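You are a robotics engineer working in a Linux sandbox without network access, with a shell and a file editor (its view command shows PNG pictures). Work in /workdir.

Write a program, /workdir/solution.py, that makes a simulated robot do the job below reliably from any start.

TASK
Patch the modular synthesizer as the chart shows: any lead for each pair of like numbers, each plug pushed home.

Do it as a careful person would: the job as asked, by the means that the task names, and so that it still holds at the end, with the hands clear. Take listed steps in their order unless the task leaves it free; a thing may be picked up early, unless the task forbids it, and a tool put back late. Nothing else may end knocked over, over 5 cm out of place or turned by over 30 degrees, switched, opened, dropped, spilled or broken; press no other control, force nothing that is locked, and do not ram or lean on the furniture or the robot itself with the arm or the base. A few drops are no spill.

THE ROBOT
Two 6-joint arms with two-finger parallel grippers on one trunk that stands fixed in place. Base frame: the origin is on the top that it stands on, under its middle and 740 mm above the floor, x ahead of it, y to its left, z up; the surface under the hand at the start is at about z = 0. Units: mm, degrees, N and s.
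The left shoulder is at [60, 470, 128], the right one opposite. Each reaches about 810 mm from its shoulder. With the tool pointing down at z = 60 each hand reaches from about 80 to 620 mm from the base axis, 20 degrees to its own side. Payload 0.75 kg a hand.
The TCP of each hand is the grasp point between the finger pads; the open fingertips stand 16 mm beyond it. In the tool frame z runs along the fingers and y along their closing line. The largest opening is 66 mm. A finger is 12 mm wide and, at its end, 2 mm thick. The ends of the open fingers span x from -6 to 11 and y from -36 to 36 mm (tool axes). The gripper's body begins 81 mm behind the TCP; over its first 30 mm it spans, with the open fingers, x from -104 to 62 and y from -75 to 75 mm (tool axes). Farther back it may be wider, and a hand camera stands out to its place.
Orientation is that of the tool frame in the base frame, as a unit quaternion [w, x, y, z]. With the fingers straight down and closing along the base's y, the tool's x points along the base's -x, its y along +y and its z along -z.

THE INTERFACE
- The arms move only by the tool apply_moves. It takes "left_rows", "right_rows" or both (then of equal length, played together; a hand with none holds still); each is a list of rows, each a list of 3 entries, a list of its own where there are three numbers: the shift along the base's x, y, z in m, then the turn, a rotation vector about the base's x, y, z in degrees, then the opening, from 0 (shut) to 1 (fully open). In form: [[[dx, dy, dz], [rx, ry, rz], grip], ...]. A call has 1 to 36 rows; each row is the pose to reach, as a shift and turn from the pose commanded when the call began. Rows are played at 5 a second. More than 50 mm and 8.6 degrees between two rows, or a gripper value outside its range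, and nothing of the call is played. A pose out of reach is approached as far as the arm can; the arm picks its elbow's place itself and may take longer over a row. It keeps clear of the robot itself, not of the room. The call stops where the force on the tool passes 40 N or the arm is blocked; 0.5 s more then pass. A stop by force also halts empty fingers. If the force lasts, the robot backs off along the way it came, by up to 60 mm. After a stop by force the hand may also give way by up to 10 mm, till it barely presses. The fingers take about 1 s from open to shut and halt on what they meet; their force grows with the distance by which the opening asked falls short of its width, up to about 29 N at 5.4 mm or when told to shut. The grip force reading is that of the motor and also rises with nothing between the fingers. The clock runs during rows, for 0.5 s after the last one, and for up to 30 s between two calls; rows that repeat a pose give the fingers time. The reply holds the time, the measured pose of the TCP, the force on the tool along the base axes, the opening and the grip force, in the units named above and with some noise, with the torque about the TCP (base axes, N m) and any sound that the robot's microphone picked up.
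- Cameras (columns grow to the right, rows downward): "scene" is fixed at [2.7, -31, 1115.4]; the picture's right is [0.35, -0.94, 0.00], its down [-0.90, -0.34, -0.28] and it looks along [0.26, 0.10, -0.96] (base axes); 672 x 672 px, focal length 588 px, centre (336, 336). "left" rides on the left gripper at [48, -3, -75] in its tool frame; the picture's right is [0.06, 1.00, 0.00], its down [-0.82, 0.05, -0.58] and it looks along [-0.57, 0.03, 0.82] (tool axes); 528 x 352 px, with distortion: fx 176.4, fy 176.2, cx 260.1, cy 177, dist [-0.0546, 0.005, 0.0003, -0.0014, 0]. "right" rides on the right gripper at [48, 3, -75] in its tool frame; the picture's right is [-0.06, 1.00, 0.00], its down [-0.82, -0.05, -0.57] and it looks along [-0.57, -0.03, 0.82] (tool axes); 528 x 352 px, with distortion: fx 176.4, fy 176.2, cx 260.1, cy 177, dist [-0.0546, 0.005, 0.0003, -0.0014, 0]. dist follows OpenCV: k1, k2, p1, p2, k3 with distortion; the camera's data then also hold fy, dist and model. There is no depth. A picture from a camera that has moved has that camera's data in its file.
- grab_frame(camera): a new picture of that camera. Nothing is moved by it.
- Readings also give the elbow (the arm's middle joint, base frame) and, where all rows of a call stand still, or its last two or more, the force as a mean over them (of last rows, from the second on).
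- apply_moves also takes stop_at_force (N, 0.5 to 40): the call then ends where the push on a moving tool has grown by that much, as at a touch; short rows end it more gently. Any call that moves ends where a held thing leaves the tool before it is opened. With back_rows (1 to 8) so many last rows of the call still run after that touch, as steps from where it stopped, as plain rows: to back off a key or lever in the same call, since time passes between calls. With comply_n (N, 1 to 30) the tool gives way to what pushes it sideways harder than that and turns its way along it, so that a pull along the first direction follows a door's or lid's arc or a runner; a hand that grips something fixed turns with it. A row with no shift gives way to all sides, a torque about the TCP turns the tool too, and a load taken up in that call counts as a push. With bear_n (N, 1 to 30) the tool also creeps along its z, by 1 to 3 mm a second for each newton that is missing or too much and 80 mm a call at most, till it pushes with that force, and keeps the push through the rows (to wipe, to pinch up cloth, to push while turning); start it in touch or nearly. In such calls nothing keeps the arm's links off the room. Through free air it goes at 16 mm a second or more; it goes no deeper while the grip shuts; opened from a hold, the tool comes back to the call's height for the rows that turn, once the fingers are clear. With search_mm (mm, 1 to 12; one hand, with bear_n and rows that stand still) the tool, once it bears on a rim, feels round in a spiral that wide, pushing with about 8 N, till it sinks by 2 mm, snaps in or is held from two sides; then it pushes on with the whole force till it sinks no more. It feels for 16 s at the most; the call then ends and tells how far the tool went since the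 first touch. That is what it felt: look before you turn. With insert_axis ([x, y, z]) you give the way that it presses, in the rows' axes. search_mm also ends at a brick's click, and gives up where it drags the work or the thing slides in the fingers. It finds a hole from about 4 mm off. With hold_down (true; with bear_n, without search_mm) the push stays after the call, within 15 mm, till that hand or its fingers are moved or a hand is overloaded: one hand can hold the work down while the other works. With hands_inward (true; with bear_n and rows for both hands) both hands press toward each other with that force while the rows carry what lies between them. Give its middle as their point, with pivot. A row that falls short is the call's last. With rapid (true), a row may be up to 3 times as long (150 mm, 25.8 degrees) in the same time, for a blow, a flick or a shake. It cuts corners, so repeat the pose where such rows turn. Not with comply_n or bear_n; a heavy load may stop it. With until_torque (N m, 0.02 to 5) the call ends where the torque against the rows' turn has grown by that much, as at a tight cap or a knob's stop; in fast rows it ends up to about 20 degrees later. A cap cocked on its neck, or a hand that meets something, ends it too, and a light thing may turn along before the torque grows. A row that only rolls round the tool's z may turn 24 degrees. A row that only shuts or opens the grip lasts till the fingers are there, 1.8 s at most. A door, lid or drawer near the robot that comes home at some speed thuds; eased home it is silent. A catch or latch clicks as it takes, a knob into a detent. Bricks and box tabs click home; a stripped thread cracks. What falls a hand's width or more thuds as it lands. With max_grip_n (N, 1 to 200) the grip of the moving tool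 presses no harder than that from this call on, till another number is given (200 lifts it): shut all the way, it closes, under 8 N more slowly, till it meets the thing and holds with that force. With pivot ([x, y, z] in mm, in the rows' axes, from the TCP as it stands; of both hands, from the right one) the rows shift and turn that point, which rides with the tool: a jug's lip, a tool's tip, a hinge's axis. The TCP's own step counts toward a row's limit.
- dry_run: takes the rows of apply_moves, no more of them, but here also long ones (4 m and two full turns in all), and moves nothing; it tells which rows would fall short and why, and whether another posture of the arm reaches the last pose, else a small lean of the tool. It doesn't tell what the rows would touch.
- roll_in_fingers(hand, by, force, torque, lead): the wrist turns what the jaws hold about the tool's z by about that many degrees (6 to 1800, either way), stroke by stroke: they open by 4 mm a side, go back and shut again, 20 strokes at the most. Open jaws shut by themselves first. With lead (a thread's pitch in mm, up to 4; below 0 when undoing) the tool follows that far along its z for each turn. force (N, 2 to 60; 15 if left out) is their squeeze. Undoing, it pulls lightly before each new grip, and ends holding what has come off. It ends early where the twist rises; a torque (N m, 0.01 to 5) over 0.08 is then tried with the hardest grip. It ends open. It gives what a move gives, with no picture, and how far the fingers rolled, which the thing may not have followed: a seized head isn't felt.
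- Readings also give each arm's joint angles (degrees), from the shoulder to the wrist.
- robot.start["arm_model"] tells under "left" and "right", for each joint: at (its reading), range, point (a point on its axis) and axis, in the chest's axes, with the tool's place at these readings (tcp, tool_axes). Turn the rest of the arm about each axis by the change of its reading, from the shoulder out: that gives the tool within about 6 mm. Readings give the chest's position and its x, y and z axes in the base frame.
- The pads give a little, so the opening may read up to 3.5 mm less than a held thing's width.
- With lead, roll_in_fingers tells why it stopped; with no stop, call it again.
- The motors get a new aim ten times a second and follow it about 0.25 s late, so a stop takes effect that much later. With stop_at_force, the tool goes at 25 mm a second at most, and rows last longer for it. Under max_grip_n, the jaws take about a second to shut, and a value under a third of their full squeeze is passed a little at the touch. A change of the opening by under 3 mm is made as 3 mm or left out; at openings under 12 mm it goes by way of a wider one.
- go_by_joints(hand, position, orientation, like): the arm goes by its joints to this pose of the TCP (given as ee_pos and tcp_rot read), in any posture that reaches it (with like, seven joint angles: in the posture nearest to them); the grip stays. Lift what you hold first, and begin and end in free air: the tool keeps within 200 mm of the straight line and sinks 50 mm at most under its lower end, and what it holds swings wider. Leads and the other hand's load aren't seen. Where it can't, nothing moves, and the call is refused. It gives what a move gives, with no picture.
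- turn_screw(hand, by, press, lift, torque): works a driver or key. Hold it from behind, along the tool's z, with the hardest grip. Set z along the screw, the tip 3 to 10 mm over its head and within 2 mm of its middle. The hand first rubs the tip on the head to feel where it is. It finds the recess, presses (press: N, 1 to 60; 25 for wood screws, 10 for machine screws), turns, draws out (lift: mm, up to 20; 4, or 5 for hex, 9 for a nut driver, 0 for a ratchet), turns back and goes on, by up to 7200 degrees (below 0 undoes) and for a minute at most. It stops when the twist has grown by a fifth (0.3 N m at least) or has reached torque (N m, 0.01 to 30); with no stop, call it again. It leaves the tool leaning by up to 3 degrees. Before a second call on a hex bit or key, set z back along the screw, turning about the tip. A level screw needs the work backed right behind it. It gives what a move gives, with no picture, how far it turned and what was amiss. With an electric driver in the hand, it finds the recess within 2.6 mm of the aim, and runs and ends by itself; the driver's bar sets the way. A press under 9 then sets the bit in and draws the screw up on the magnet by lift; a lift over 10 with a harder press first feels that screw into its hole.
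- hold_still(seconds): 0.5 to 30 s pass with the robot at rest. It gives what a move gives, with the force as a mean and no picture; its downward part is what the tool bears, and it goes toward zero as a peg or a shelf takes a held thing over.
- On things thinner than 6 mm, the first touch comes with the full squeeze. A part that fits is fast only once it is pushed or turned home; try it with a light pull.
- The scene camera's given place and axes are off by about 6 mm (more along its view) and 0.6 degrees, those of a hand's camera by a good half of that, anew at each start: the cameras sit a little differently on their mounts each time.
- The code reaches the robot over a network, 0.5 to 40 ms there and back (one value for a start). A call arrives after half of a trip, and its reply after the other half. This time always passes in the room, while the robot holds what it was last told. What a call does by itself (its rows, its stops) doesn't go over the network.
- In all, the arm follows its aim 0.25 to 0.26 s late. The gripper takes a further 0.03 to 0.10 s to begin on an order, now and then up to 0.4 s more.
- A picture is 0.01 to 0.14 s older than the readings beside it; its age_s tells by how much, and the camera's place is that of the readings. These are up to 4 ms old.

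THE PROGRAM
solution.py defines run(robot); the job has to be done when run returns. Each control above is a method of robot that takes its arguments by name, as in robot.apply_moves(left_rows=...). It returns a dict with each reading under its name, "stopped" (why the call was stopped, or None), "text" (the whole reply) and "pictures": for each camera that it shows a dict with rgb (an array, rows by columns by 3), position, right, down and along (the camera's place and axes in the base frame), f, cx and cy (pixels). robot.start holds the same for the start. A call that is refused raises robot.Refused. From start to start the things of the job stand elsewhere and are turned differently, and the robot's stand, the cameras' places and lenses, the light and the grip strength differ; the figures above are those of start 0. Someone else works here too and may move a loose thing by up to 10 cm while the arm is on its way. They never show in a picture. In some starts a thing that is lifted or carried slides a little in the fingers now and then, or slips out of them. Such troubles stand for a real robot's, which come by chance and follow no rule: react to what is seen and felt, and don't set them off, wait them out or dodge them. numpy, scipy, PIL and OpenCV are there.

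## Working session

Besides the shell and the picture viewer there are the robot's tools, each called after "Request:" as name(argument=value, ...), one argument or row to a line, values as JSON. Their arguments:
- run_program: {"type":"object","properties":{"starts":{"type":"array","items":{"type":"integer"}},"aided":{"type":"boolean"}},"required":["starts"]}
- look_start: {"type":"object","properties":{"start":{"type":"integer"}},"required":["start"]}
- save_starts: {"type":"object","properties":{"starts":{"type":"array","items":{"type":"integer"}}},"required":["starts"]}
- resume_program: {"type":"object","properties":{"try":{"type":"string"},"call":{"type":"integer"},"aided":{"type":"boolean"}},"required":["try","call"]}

Start 0 reads:
time: 0.0
left_ee_pos: [299.9, 292.4, 306.7]
left_tcp_rot: [-0.007, 0.001, 1.0, 0.006]
left_force: [0.1, -0.1, -0.6]
left_ft_torque: [0.04, -0.01, 0.02]
left_grip_width: 65.9
left_gripper_force: 0.2
left_joint angles: [36.6, -9.1, 0.0, 85.1, -0.1, 105.1, 36.4]
left_elbow: [69.0, 463.0, 434.1]
right_ee_pos: [287.6, -7.9, 225.7]
right_tcp_rot: [-0.005, -0.004, 1.0, -0.01]
right_force: [0.4, -0.4, -1.6]
right_ft_torque: [0.0, -0.03, 0.0]
right_grip_width: 65.9
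right_gripper_force: 0.0
right_joint angles: [63.8, 40.3, 0.0, 28.8, 0.1, 112.3, 63.3]
right_elbow: [165.8, -254.9, 317.9]
chest position: [-0.1, -0.0, 128.0]
chest axes: [[1.0, 0.0, 0.0], [0.0, 1.0, 0.0], [0.0, 0.0, 1.0]]
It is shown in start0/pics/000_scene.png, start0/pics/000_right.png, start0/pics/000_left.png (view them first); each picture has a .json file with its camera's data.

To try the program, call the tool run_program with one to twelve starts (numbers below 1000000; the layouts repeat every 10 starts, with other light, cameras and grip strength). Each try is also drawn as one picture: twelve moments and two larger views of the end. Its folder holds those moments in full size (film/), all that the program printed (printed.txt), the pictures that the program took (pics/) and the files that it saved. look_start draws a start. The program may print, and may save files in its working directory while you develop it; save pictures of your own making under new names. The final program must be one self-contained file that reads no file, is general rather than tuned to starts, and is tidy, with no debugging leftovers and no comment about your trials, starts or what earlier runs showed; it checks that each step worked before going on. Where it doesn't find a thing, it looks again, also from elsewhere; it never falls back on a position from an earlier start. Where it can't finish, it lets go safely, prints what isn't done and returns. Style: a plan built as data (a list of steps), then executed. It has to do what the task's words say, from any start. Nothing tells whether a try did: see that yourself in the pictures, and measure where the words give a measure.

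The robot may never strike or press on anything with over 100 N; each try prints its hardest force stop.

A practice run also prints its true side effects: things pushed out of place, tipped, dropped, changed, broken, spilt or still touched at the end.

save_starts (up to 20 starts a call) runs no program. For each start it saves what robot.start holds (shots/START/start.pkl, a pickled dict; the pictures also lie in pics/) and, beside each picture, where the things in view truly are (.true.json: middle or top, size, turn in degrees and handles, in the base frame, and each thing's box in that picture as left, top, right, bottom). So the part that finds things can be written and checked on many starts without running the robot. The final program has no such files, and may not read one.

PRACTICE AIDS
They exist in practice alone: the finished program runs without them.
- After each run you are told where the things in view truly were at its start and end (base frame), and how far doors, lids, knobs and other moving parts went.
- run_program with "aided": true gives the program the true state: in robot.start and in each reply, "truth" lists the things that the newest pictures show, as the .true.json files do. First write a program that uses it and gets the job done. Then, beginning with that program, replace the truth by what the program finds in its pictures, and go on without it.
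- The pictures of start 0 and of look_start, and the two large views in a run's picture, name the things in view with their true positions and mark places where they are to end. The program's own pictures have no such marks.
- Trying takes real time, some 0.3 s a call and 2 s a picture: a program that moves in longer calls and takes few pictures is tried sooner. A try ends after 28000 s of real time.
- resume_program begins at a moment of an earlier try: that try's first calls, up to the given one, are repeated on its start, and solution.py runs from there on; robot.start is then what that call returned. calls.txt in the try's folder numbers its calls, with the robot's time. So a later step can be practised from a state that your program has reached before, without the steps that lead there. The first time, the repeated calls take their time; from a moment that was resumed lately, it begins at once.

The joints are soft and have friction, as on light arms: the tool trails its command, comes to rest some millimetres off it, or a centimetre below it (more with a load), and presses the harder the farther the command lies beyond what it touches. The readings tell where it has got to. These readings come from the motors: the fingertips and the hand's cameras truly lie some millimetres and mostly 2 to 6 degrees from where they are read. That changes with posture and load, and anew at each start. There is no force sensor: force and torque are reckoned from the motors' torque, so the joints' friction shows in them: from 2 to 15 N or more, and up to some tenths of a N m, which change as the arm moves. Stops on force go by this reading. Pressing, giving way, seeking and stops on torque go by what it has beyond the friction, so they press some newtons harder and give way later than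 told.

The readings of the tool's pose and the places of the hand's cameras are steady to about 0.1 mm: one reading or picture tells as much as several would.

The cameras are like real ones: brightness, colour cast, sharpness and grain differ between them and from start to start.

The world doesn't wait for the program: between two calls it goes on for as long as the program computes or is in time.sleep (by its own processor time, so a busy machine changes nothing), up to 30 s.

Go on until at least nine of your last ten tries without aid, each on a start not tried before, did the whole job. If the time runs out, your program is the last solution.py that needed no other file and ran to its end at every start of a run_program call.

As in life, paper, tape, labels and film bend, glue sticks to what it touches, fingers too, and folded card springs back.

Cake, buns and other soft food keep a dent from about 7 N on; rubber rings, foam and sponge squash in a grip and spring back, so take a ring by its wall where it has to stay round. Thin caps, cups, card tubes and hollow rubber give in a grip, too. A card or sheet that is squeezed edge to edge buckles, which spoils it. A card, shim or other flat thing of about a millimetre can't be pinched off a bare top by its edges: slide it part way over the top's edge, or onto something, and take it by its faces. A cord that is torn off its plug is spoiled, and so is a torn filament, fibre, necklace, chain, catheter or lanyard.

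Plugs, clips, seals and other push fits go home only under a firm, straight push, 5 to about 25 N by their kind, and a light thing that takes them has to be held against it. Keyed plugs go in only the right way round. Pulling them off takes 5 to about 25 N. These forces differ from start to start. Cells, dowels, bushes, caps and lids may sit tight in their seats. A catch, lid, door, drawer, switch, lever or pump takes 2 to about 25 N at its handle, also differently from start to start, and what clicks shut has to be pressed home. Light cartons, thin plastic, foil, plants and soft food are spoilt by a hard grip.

```bash
cd /workdir && ls -laR . | head -50 && cat start0/pics/*.json
```

```text
.:
total 16
drwxr-xr-x  4 agent agent 4096 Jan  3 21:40 .
drwxr-xr-x 22 root  root  4096 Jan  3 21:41 ..
drwxr-xr-x  2 agent agent 4096 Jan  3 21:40 pics
drwxr-xr-x  3 agent agent 4096 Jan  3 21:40 start0

./pics:
total 8
drwxr-xr-x 2 agent agent 4096 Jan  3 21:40 .
drwxr-xr-x 4 agent agent 4096 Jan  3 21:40 ..

./start0:
total 12
drwxr-xr-x 3 agent agent 4096 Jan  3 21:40 .
drwxr-xr-x 4 agent agent 4096 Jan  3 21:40 ..
drwxr-xr-x 2 agent agent 4096 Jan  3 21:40 pics

./start0/pics:
total 1228
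drwxr-xr-x 2 agent agent   4096 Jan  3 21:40 .
drwxr-xr-x 3 agent agent   4096 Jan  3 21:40 ..
-rw-r--r-- 1 agent agent    273 Jan  1  1970 000_left.json
-rw-r--r-- 1 agent agent 263691 Jan  1  1970 000_left.png
-rw-r--r-- 1 agent agent    273 Jan  1  1970 000_right.json
-rw-r--r-- 1 agent agent 330675 Jan  1  1970 000_right.png
-rw-r--r-- 1 agent agent    192 Jan  1  1970 000_scene.json
-rw-r--r-- 1 agent agent 636316 Jan  1  1970 000_scene.png
{"position": [252.3, 289.5, 381.4], "right": [-0.0599, 0.9981, 0.0126], "down": [0.8254, 0.0425, 0.5631], "along": [0.5615, 0.0441, -0.8263], "f": 176.4, "cx": 260.1, "cy": 177.0, "fy": 176.2, "dist": [-0.0546, 0.005, 0.0003, -0.0014, 0], "model": "radial", "age_s": 0.027}{"position": [240.6, -3.9, 300.8], "right": [0.0503, 0.9985, -0.0212], "down": [0.824, -0.0295, 0.5659], "along": [0.5644, -0.0459, -0.8243], "f": 176.4, "cx": 260.1, "cy": 177.0, "fy": 176.2, "dist": [-0.0546, 0.005, 0.0003, -0.0014, 0], "model": "radial", "age_s": 0.024}{"position": [2.7, -31.0, 1115.4], "right": [0.353, -0.9356, 0.0], "down": [-0.8987, -0.339, -0.2783], "along": [0.2604, 0.0982, -0.9605], "f": 587.7, "cx": 336.0, "cy": 336.0, "age_s": 0.072}
```

View /workdir/start0/pics/000_scene.png

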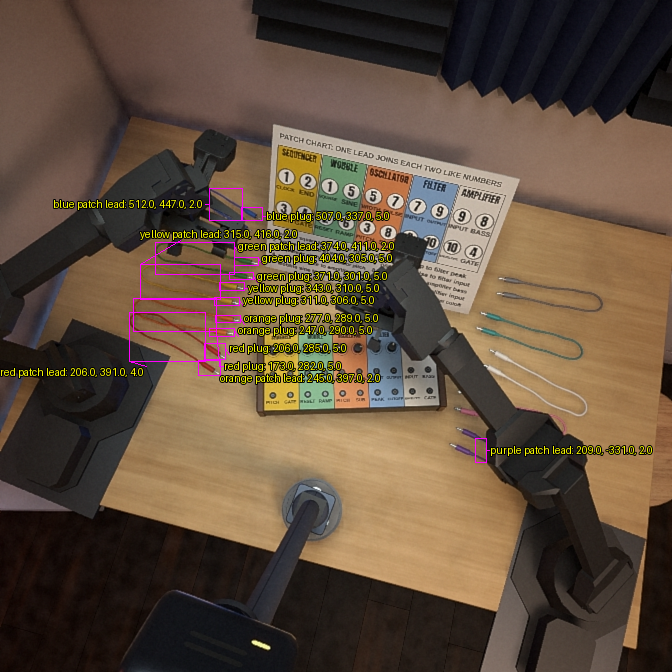

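View /workdir/start0/pics/000_right.png

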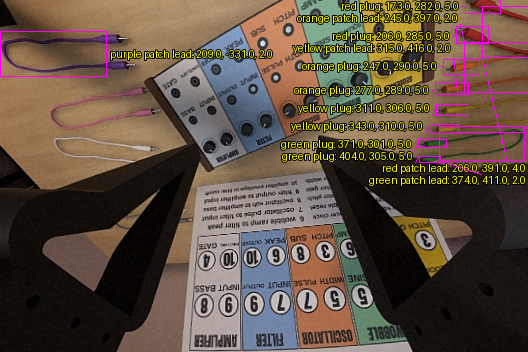

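View /workdir/start0/pics/000_left.png

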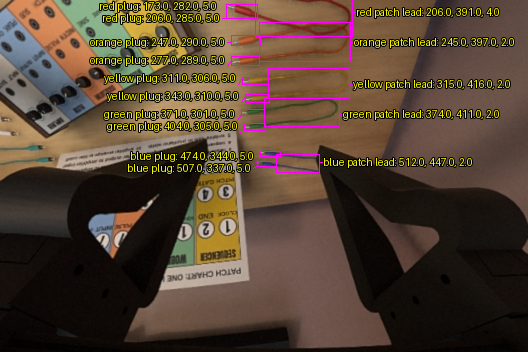

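Request:
save_starts(
  starts=[0,1,2,3,4,5,6,7,8,9,10,11,12,13,14,15,16,17,18,19],
)

```text
shots/0: start.pkl, pics/000_scene.true.json, pics/000_right.true.json, pics/000_left.true.json
shots/1: start.pkl, pics/000_scene.true.json, pics/000_right.true.json, pics/000_left.true.json
shots/2: start.pkl, pics/000_scene.true.json, pics/000_right.true.json, pics/000_left.true.json
shots/3: start.pkl, pics/000_scene.true.json, pics/000_right.true.json, pics/000_left.true.json
shots/4: start.pkl, pics/000_scene.true.json, pics/000_right.true.json, pics/000_left.true.json
shots/5: start.pkl, pics/000_scene.true.json, pics/000_right.true.json, pics/000_left.true.json
shots/6: start.pkl, pics/000_scene.true.json, pics/000_right.true.json, pics/000_left.true.json
shots/7: start.pkl, pics/000_scene.true.json, pics/000_right.true.json, pics/000_left.true.json
shots/8: start.pkl, pics/000_scene.true.json, pics/000_right.true.json, pics/000_left.true.json
shots/9: start.pkl, pics/000_scene.true.json, pics/000_right.true.json, pics/000_left.true.json
shots/10: start.pkl, pics/000_scene.true.json, pics/000_right.true.json, pics/000_left.true.json
shots/11: start.pkl, pics/000_scene.true.json, pics/000_right.true.json, pics/000_left.true.json
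shots/12: start.pkl, pics/000_scene.true.json, pics/000_right.true.json, pics/000_left.true.json
shots/13: start.pkl, pics/000_scene.true.json, pics/000_right.true.json, pics/000_left.true.json
shots/14: start.pkl, pics/000_scene.true.json, pics/000_right.true.json, pics/000_left.true.json
shots/15: start.pkl, pics/000_scene.true.json, pics/000_right.true.json, pics/000_left.true.json
shots/16: start.pkl, pics/000_scene.true.json, pics/000_right.true.json, pics/000_left.true.json
shots/17: start.pkl, pics/000_scene.true.json, pics/000_right.true.json, pics/000_left.true.json
shots/18: start.pkl, pics/000_scene.true.json, pics/000_right.true.json, pics/000_left.true.json
shots/19: start.pkl, pics/000_scene.true.json, pics/000_right.true.json, pics/000_left.true.json
```

```bash
cd /workdir && nproc && free -g && python3 -V && pip list 2>/dev/null; fc-list | head; ls -R shots | head -40
```

```text
2
               total        used        free      shared  buff/cache   available
Mem:               3           0           3           0           0           3
Swap:              0           0           0
Python 3.13.15
shots:
0
1
10
11
12
13
14
15
16
17
18
19
2
3
4
5
6
7
8
9

shots/0:
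pics
start.pkl

shots/0/pics:
000_left.json
000_left.png
000_left.true.json
000_right.json
000_right.png
000_right.true.json
000_scene.json
000_scene.png
000_scene.true.json

shots/1:
pics
start.pklbash: fc-list: command not found
```

```bash
cd /workdir && mkdir -p v && python3 -c "
from PIL import Image
for g in range(2):
    W=Image.new('RGB',(672*3,672*2))
    for i in range(6):
        W.paste(Image.open(f'shots/{g*6+i}/pics/000_scene.png'),(672*(i%3),672*(i//3)))
    W.save(f'v/all{g}.png')
"
```

```text
(no output)
```

View /workdir/v/all0.png

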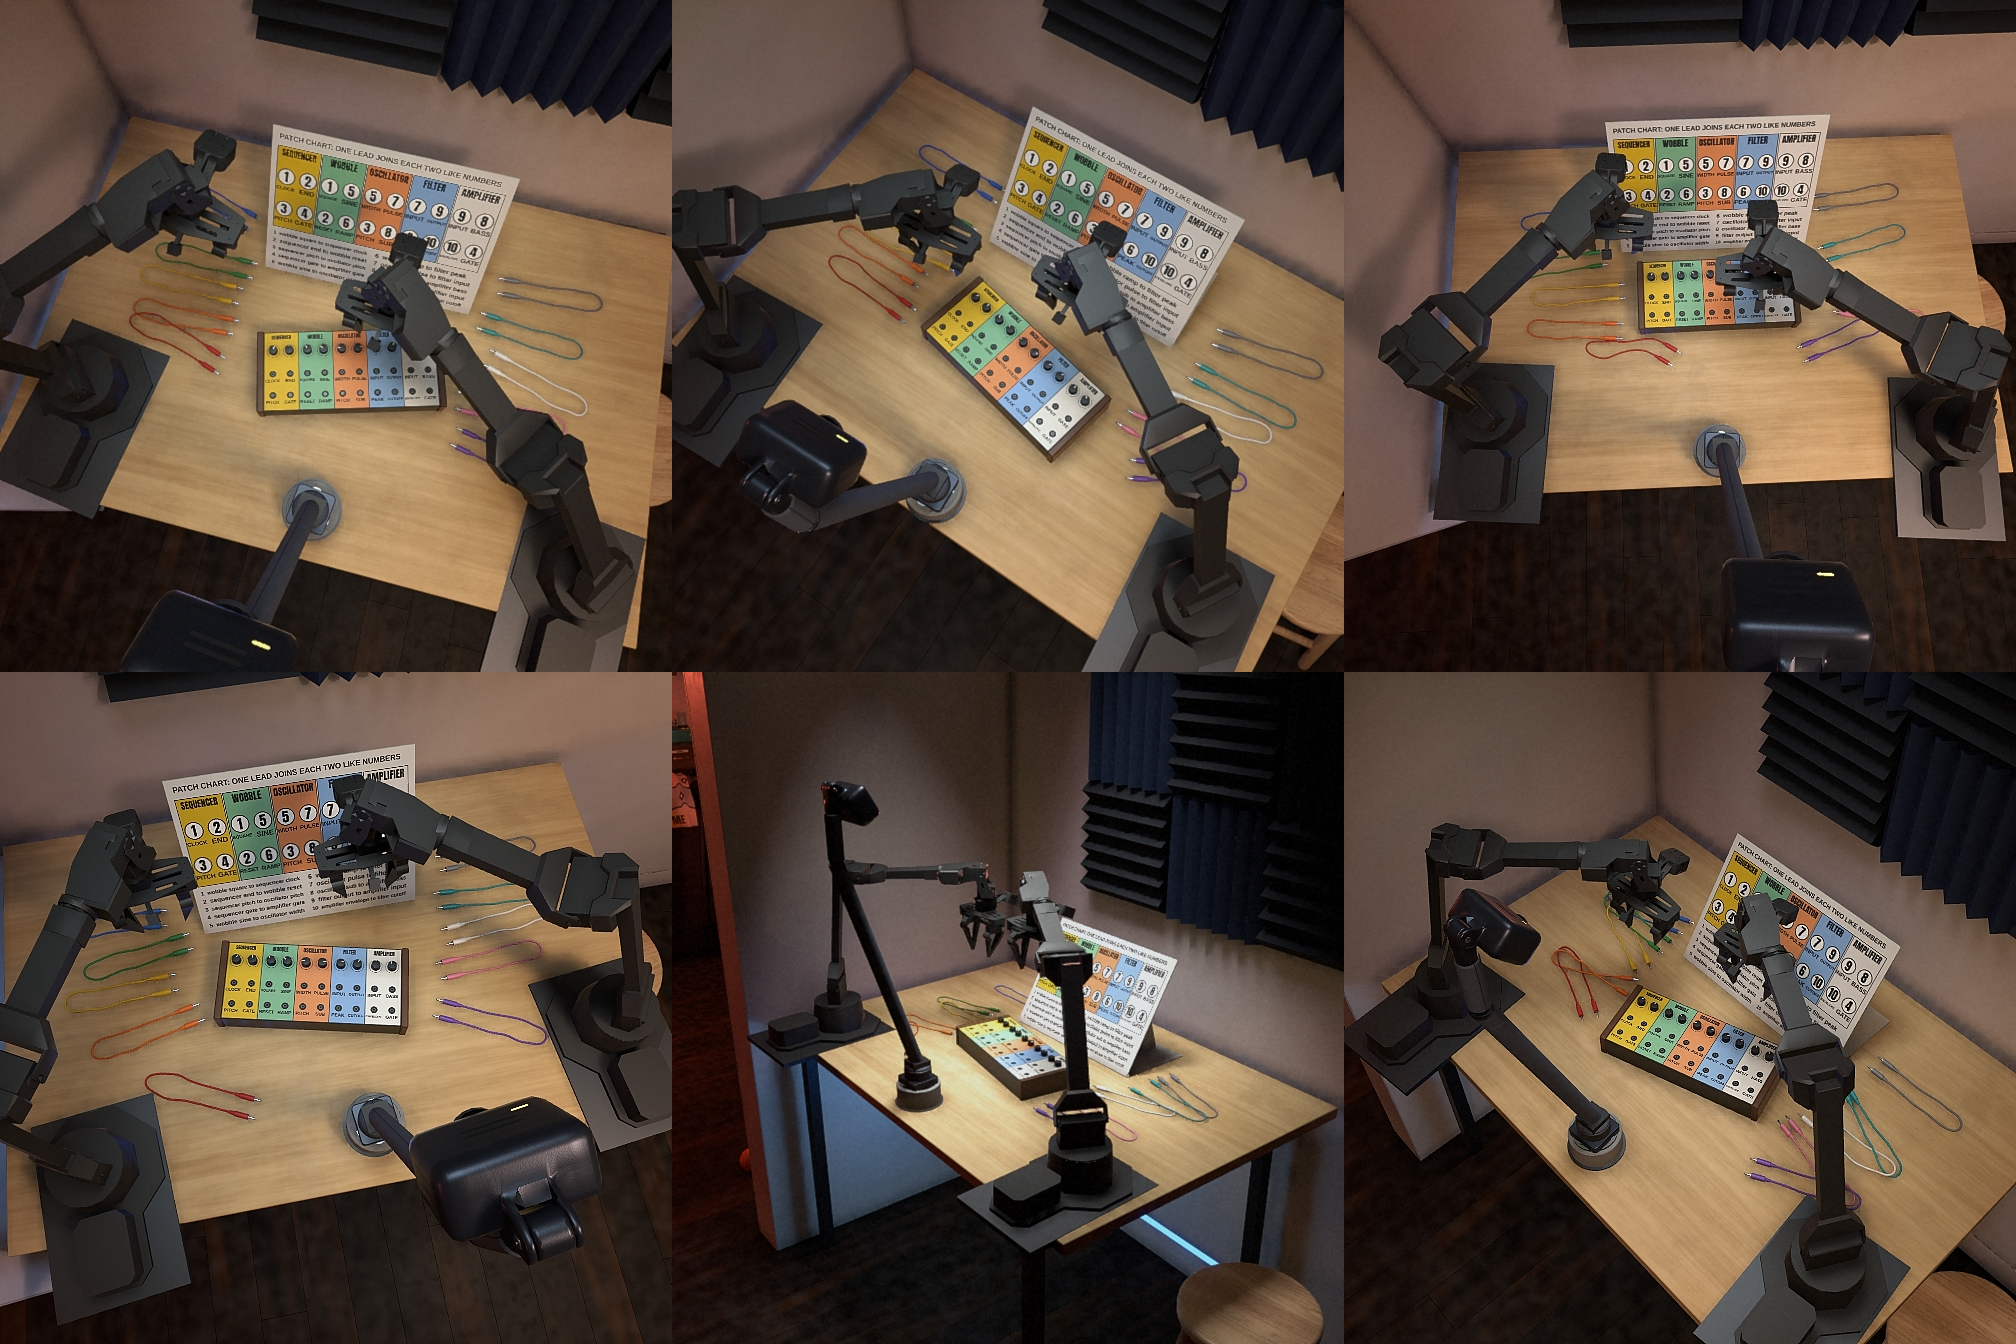

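View /workdir/v/all1.png

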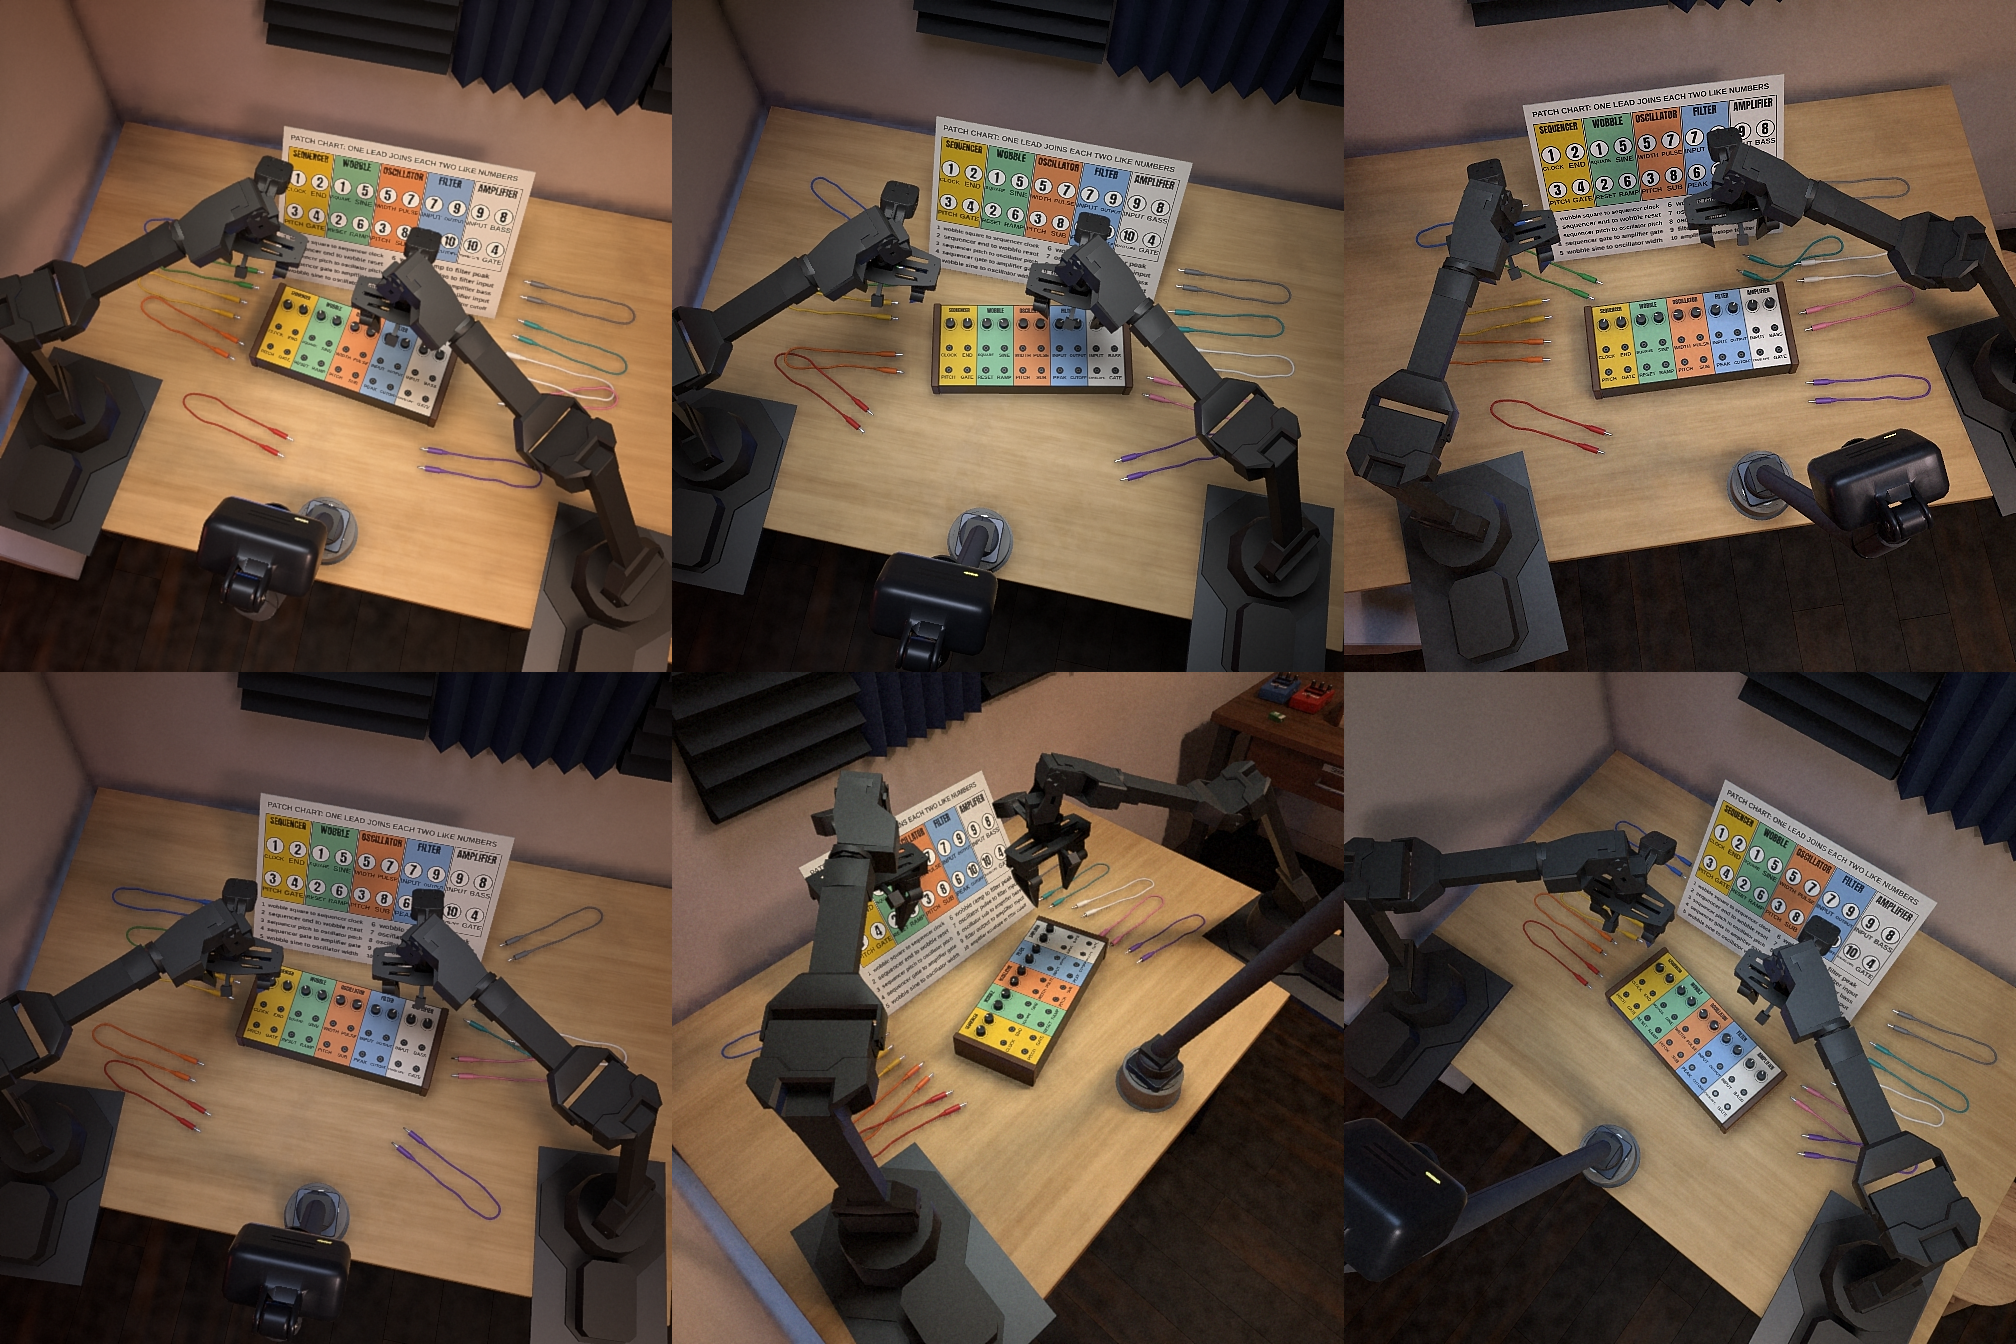

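```bash
cd /workdir && python3 -c "
from PIL import Image
W=Image.new('RGB',(504*4,504*2))
for i in range(8):
    W.paste(Image.open(f'shots/{12+i}/pics/000_scene.png').resize((504,504)),(504*(i%4),504*(i//4)))
W.save(f'v/all2.png')
import json,pickle
for s in range(20):
    d=pickle.load(open(f'shots/{s}/start.pkl','rb'))
    names=set()
    for c in ['scene','left','right']:
        for t in json.load(open(f'shots/{s}/pics/000_{c}.true.json'))['things']: names.add(t['name'])
    p=d['pictures']
    print(s,p['scene']['position'],p['scene']['f'],p['left']['f'],p['left']['cx'],p['left']['cy'],p['left']['dist'],p['left']['rgb'].shape,d['chest position'],d['arm_model']['left']['point'][1],d['left_ee_pos'],d['right_ee_pos'],[n for n in names if 'plug' not in n and 'lead' not in n])
"
```

```text
0 [   2.7  -31.  1115.4] 587.7 176.4 260.1 177.0 [-0.0546  0.005   0.0003 -0.0014  0.    ] (352, 528, 3) [-0.1, -0.0, 128.0] [60.0, 470.0, 0.0] [299.9, 292.4, 306.7] [287.6, -7.9, 225.7] []
1 [-168.1 -256.9 1394.8] 780.3 176.4 260.1 177.0 [-0.0546  0.005   0.0003 -0.0014  0.    ] (352, 528, 3) [-0.1, 0.0, 127.9] [60.0, 470.0, 0.0] [314.0, 162.4, 224.2] [338.6, -91.5, 223.0] []
2 [  -7.1   83.8 1073.9] 506.6 176.4 260.1 177.0 [-0.0546  0.005   0.0003 -0.0014  0.    ] (352, 528, 3) [-0.2, 0.1, 128.1] [60.0, 470.0, 0.0] [356.3, 218.3, 218.3] [283.5, -43.9, 216.3] []
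3 [-110.5  106.9 1080.3] 601.7 176.4 260.1 177.0 [-0.0546  0.005   0.0003 -0.0014  0.    ] (352, 528, 3) [0.1, -0.0, 128.2] [60.0, 470.0, 0.0] [377.9, 245.3, 222.3] [342.1, -80.0, 220.7] []
4 [ -998.  -1580.7  1026.3] 923.2 176.4 260.1 177.0 [-0.0546  0.005   0.0003 -0.0014  0.    ] (352, 528, 3) [0.0, 0.0, 128.0] [60.0, 470.0, 0.0] [353.4, 222.9, 225.9] [276.5, -78.7, 279.0] []
5 [-561.2 -675.7 1518.7] 923.2 176.4 260.1 177.0 [-0.0546  0.005   0.0003 -0.0014  0.    ] (352, 528, 3) [0.0, -0.1, 127.9] [60.0, 470.0, 0.0] [316.1, 156.8, 223.2] [338.9, -90.6, 222.2] []
6 [-185.2  -91.2 1400.1] 820.8 176.4 260.1 177.0 [-0.0546  0.005   0.0003 -0.0014  0.    ] (352, 528, 3) [0.1, 0.2, 128.0] [60.0, 470.0, 0.0] [293.1, 199.0, 308.9] [284.7, -35.2, 250.2] []
7 [-129.7  -64.7 1434. ] 837.0 176.4 260.1 177.0 [-0.0546  0.005   0.0003 -0.0014  0.    ] (352, 528, 3) [0.1, 0.1, 128.0] [60.0, 470.0, 0.0] [299.5, 188.4, 291.7] [342.1, -78.4, 223.6] []
8 [-201.8  187.7 1384.3] 838.0 176.4 260.1 177.0 [-0.0546  0.005   0.0003 -0.0014  0.    ] (352, 528, 3) [-0.2, 0.0, 127.9] [60.0, 470.0, 0.0] [367.2, 280.7, 255.5] [346.3, -52.7, 223.5] []
9 [-151.5  -39.3 1407.9] 822.9 176.4 260.1 177.0 [-0.0546  0.005   0.0003 -0.0014  0.    ] (352, 528, 3) [-0.1, 0.0, 128.0] [60.0, 470.0, 0.0] [311.9, 165.1, 225.2] [331.3, -117.3, 224.2] []
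10 [-245.2  526.8  840.2] 574.8 176.4 260.1 177.0 [-0.0546  0.005   0.0003 -0.0014  0.    ] (352, 528, 3) [0.1, 0.1, 128.0] [60.0, 470.0, 0.0] [312.6, 278.7, 300.3] [287.1, -18.1, 225.1] []
11 [ -30.2 -182.7 1075.8] 580.2 176.4 260.1 177.0 [-0.0546  0.005   0.0003 -0.0014  0.    ] (352, 528, 3) [-0.0, -0.0, 127.7] [60.0, 470.0, 0.0] [320.5, 148.8, 218.8] [325.2, -134.0, 218.5] []
12 [-142.3 -228.6 1386. ] 785.8 176.4 260.1 177.0 [-0.0546  0.005   0.0003 -0.0014  0.    ] (352, 528, 3) [0.1, -0.0, 127.9] [60.0, 470.0, 0.0] [289.6, 204.7, 290.3] [336.8, -97.7, 223.6] []
13 [-114.3  510.5  934.6] 564.1 176.4 260.1 177.0 [-0.0546  0.005   0.0003 -0.0014  0.    ] (352, 528, 3) [0.1, -0.0, 128.0] [60.0, 470.0, 0.0] [351.8, 284.8, 253.6] [344.9, -67.6, 219.3] []
14 [ -97.3   22.2 1053.1] 600.3 176.4 260.1 177.0 [-0.0546  0.005   0.0003 -0.0014  0.    ] (352, 528, 3) [0.1, 0.0, 127.8] [60.0, 470.0, 0.0] [311.2, 167.9, 257.9] [336.6, -100.6, 246.9] []
15 [-460.  -558.3  486.1] 617.3 176.4 260.1 177.0 [-0.0546  0.005   0.0003 -0.0014  0.    ] (352, 528, 3) [-0.0, 0.0, 127.9] [60.0, 470.0, 0.0] [311.3, 167.1, 246.9] [279.4, -64.6, 268.9] []
16 [ -28.4 -224.1 1048.8] 589.4 176.4 260.1 177.0 [-0.0546  0.005   0.0003 -0.0014  0.    ] (352, 528, 3) [0.0, 0.1, 128.2] [60.0, 470.0, 0.0] [410.3, 312.1, 218.8] [280.4, -61.2, 268.0] []
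17 [-460.  -736.3  989.2] 906.2 176.4 260.1 177.0 [-0.0546  0.005   0.0003 -0.0014  0.    ] (352, 528, 3) [-0.1, 0.0, 127.9] [60.0, 470.0, 0.0] [364.1, 203.9, 219.2] [333.1, -111.9, 218.6] []
18 [   7.6    8.  1087.6] 573.3 176.4 260.1 177.0 [-0.0546  0.005   0.0003 -0.0014  0.    ] (352, 528, 3) [-0.0, -0.0, 128.0] [60.0, 470.0, 0.0] [422.7, 370.1, 244.9] [283.9, -36.1, 238.9] []
19 [-264.5  662.8  545.4] 583.4 176.4 260.1 177.0 [-0.0546  0.005   0.0003 -0.0014  0.    ] (352, 528, 3) [0.0, -0.2, 128.2] [60.0, 470.0, 0.0] [301.0, 185.7, 291.8] [277.1, -73.7, 265.1] []
```

View /workdir/v/all2.png

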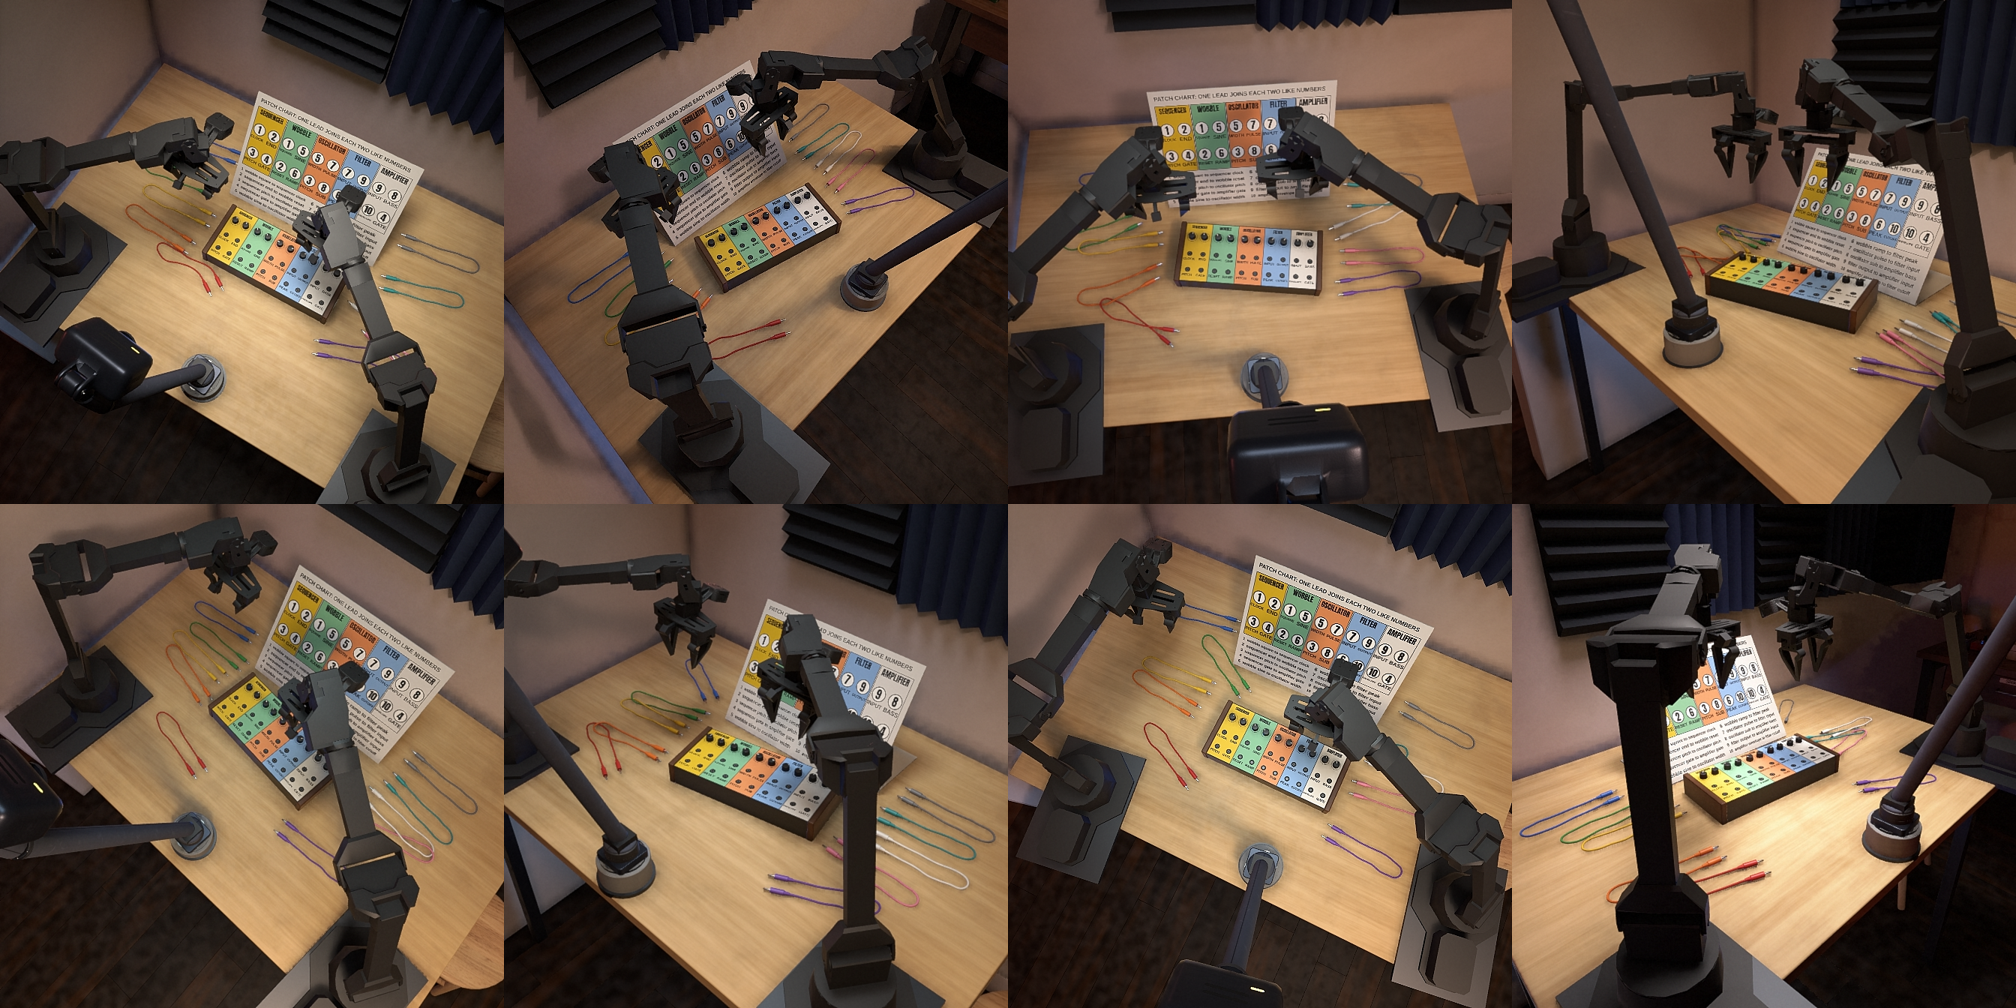

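```bash
mkdir -p /workdir/dev && cd /workdir && cat > dev/lib0.py <<'EOF'
import time, pickle
import numpy as np, cv2
from scipy.spatial.transform import Rotation as Rot

DOWN = np.diag([-1.0, 1.0, -1.0])
def rot(axis, deg):
    a = np.array(axis, float)
    return Rot.from_rotvec(a / np.linalg.norm(a) * np.radians(deg)).as_matrix()
def quat(q):
    return Rot.from_quat([q[1], q[2], q[3], q[0]]).as_matrix()
def rv(R):
    return np.degrees(Rot.from_matrix(R).as_rotvec())

class Bot:
    def __init__(s, robot):
        s.r = robot
        s.last = robot.start
        s.cmd = {h: s.pose(h) for h in ('left', 'right')}
        s.grip = {h: min(1.0, s.last[h + '_grip_width'] / 66) for h in ('left', 'right')}
        s.log = []
    def pose(s, h):
        return np.array(s.last[h + '_ee_pos'], float), quat(s.last[h + '_tcp_rot'])
    def move(s, h, p=None, R=None, grip=None, step=40, turn=8, hold=0, show=True, **kw):
        p0, R0 = s.cmd[h]
        p = p0 if p is None else np.array(p, float)
        R = R0 if R is None else R
        g = s.grip[h] if grip is None else grip
        w = rv(R @ R0.T)
        n = int(max(1, np.ceil(np.linalg.norm(p - p0) / step), np.ceil(np.linalg.norm(w) / turn)))
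        rows = [[list((p - p0) * k / n / 1000), list(w * k / n), g] for k in range(1, n + 1)]
        rows += [rows[-1]] * hold
        t = time.time()
        s.last = s.r.apply_moves(**{h + '_rows': rows}, **kw)
        s.cmd[h] = (p, R); s.grip[h] = g
        pm, Rm = s.pose(h)
        if show:
            print(f"{s.last['time']:.1f} move {h} n={len(rows)} real={time.time()-t:.1f} to {np.round(p,1)} err {np.round(pm-p,1)} {np.round(rv(Rm@R.T),1)} F {s.last[h+'_force']} w {s.last[h+'_grip_width']} q {s.last[h+'_joint angles']} stop {s.last['stopped']} pics {list(s.last.get('pictures',{}))}")
        return s.last
    def shot(s, cam, tag=''):
        t = time.time()
        r = s.r.grab_frame(camera=cam)
        s.log.append((tag, cam, r))
        print('shot', len(s.log) - 1, cam, tag, round(time.time() - t, 1))
        return r['pictures'][cam]
    def save(s):
        pickle.dump(s.log, open('log.pkl', 'wb'))
EOF
cat > dev/p1.py <<'EOF'
def run(robot):
    b = Bot(robot)
    print(robot.start.get('truth'))
    r = b.move('left', [300, 330, 160], DOWN)
    print(r['text']); print(r.keys())
    b.shot('left')
    print(b.log[-1][2]['text'], b.log[-1][2].keys())
    LOOK = rot([0,1,0], 35) @ DOWN
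    b.move('right', [270, 30, 170], rot([0,1,0], 15) @ DOWN); b.shot('right')
    b.move('right', [270, 30, 110], rot([0,1,0], 15) @ DOWN); b.shot('right')
    b.move('right', [270, -60, 100], DOWN); b.shot('right')
    b.move('right', [270, -60, 130], rot([0,1,0], -55) @ DOWN); b.shot('right')
    b.move('left', [250, 180, 160], rot([0,0,1],-90) @ rot([0,1,0], -55) @ DOWN); b.shot('left'); b.shot('scene')
    b.move('right', grip=0.0, hold=4); b.shot('right'); b.shot('left')
    b.move('right', grip=0.15, hold=4); b.shot('right')
    b.move('left', [300, 300, 160], rot([0,0,1],-90) @ DOWN); b.shot('left')
    b.move('left', [300, 300, 160], DOWN)
    b.move('left', [300, 300, 160], rot([0,0,1],90) @ rot([0,1,0], 30) @ DOWN); b.shot('left')
    b.move('left', [300, 300, 60]); b.shot('left'); b.shot('scene')
    for t,c,r in b.log: print(c,[(x['name']) for x in r.get('truth',[])])
    b.save()
EOF
cat dev/lib0.py dev/p1.py > solution.py
```

```text
(no output)
```

Request:
run_program(
  starts=[0],
  aided=true,
)

```text
start 0: the program ran to its end; ended at 23 s after 26 calls; force stops 0; side effects: none; picture: runs/002_start0/film.png
truly, at the start (base frame, mm): red patch lead middle [206.0, 391.0, 4.0]; red plug middle [173.0, 282.0, 5.0], turned 168.0 degrees; red plug middle [206.0, 285.0, 5.0], turned 167.0 degrees; orange patch lead middle [245.0, 397.0, 2.0]; orange plug middle [247.0, 290.0, 5.0], turned 39.0 degrees; orange plug middle [277.0, 289.0, 5.0], turned -178.0 degrees; yellow patch lead middle [315.0, 416.0, 2.0]; yellow plug middle [311.0, 306.0, 5.0], turned 21.0 degrees; yellow plug middle [343.0, 310.0, 5.0], turned 36.0 degrees; green patch lead middle [374.0, 411.0, 2.0]; green plug middle [371.0, 301.0, 5.0], turned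 160.0 degrees; green plug middle [404.0, 305.0, 5.0], turned 172.0 degrees; blue patch lead middle [512.0, 447.0, 2.0]; blue plug middle [474.0, 344.0, 5.0], turned 74.0 degrees; blue plug middle [507.0, 337.0, 5.0], turned 14.0 degrees; purple patch lead middle [209.0, -331.0, 2.0]
truly, at the end (base frame, mm): red patch lead middle [206.0, 391.0, 4.0]; red plug middle [173.0, 282.0, 5.0], turned 168.0 degrees; red plug middle [206.0, 285.0, 5.0], turned 167.0 degrees; orange patch lead middle [245.0, 397.0, 2.0]; orange plug middle [247.0, 290.0, 5.0], turned 39.0 degrees; orange plug middle [277.0, 289.0, 5.0], turned -178.0 degrees; yellow patch lead middle [315.0, 416.0, 2.0]; yellow plug middle [311.0, 306.0, 5.0], turned 21.0 degrees; yellow plug middle [343.0, 310.0, 5.0], turned 36.0 degrees; green patch lead middle [374.0, 411.0, 2.0]; green plug middle [371.0, 301.0, 5.0], turned 160.0 degrees; green plug middle [404.0, 305.0, 5.0], turned 172.0 degrees; blue patch lead middle [512.0, 447.0, 2.0]; blue plug middle [474.0, 344.0, 5.0], turned 74.0 degrees; blue plug middle [507.0, 337.0, 5.0], turned 14.0 degrees; purple patch lead middle [209.0, -331.0, 2.0]
 patch lead', 'green plug', 'green plug', 'blue patch lead', 'blue plug', 'blue plug', 'purple patch lead']
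left ['red patch lead', 'red plug', 'red plug', 'orange patch lead', 'orange plug', 'orange plug', 'yellow patch lead', 'yellow plug', 'yellow plug', 'green patch lead', 'green plug', 'green plug', 'blue patch lead', 'blue plug', 'blue plug', 'purple patch lead']
scene ['red patch lead', 'red plug', 'red plug', 'orange patch lead', 'orange plug', 'yellow patch lead', 'green patch lead', 'green plug', 'blue patch lead', 'blue plug', 'blue plug', 'purple patch lead', 'purple plug', 'purple plug', 'pink patch lead', 'pink plug']
right ['red patch lead', 'red plug', 'red plug', 'orange patch lead', 'orange plug', 'yellow patch lead', 'green patch lead', 'green plug', 'blue patch lead', 'blue plug', 'blue plug', 'purple patch lead', 'purple plug', 'purple plug', 'pink patch lead', 'pink plug']
left ['red patch lead', 'red plug', 'red plug', 'orange patch lead', 'orange plug', 'yellow patch lead', 'green patch lead', 'green plug', 'blue patch lead', 'blue plug', 'blue plug', 'purple patch lead', 'purple plug', 'purple plug', 'pink patch lead', 'pink plug']
right ['red patch lead', 'red plug', 'red plug', 'orange patch lead', 'orange plug', 'yellow patch lead', 'green patch lead', 'green plug', 'blue patch lead', 'blue plug', 'blue plug', 'purple patch lead', 'purple plug', 'purple plug', 'pink patch lead', 'pink plug']
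left ['red patch lead', 'red plug', 'red plug', 'orange patch lead', 'orange plug', 'orange plug', 'yellow patch lead', 'yellow plug', 'yellow plug', 'green patch lead', 'green plug', 'green plug', 'blue patch lead', 'blue plug', 'blue plug', 'purple patch lead']
left ['red patch lead', 'red plug', 'red plug', 'orange patch lead', 'orange plug', 'orange plug', 'yellow patch lead', 'yellow plug', 'yellow plug', 'green patch lead', 'green plug', 'green plug', 'blue patch lead', 'blue plug', 'blue plug', 'purple patch lead']
left ['red patch lead', 'red plug', 'red plug', 'orange patch lead', 'orange plug', 'orange plug', 'yellow patch lead', 'yellow plug', 'yellow plug', 'green patch lead', 'green plug', 'green plug', 'blue patch lead', 'blue plug', 'blue plug', 'purple patch lead']
scene ['red patch lead', 'red plug', 'red plug', 'orange patch lead', 'orange plug', 'orange plug', 'yellow patch lead', 'yellow plug', 'yellow plug', 'green patch lead', 'green plug', 'green plug', 'blue patch lead', 'blue plug', 'blue plug', 'purple patch lead']
```

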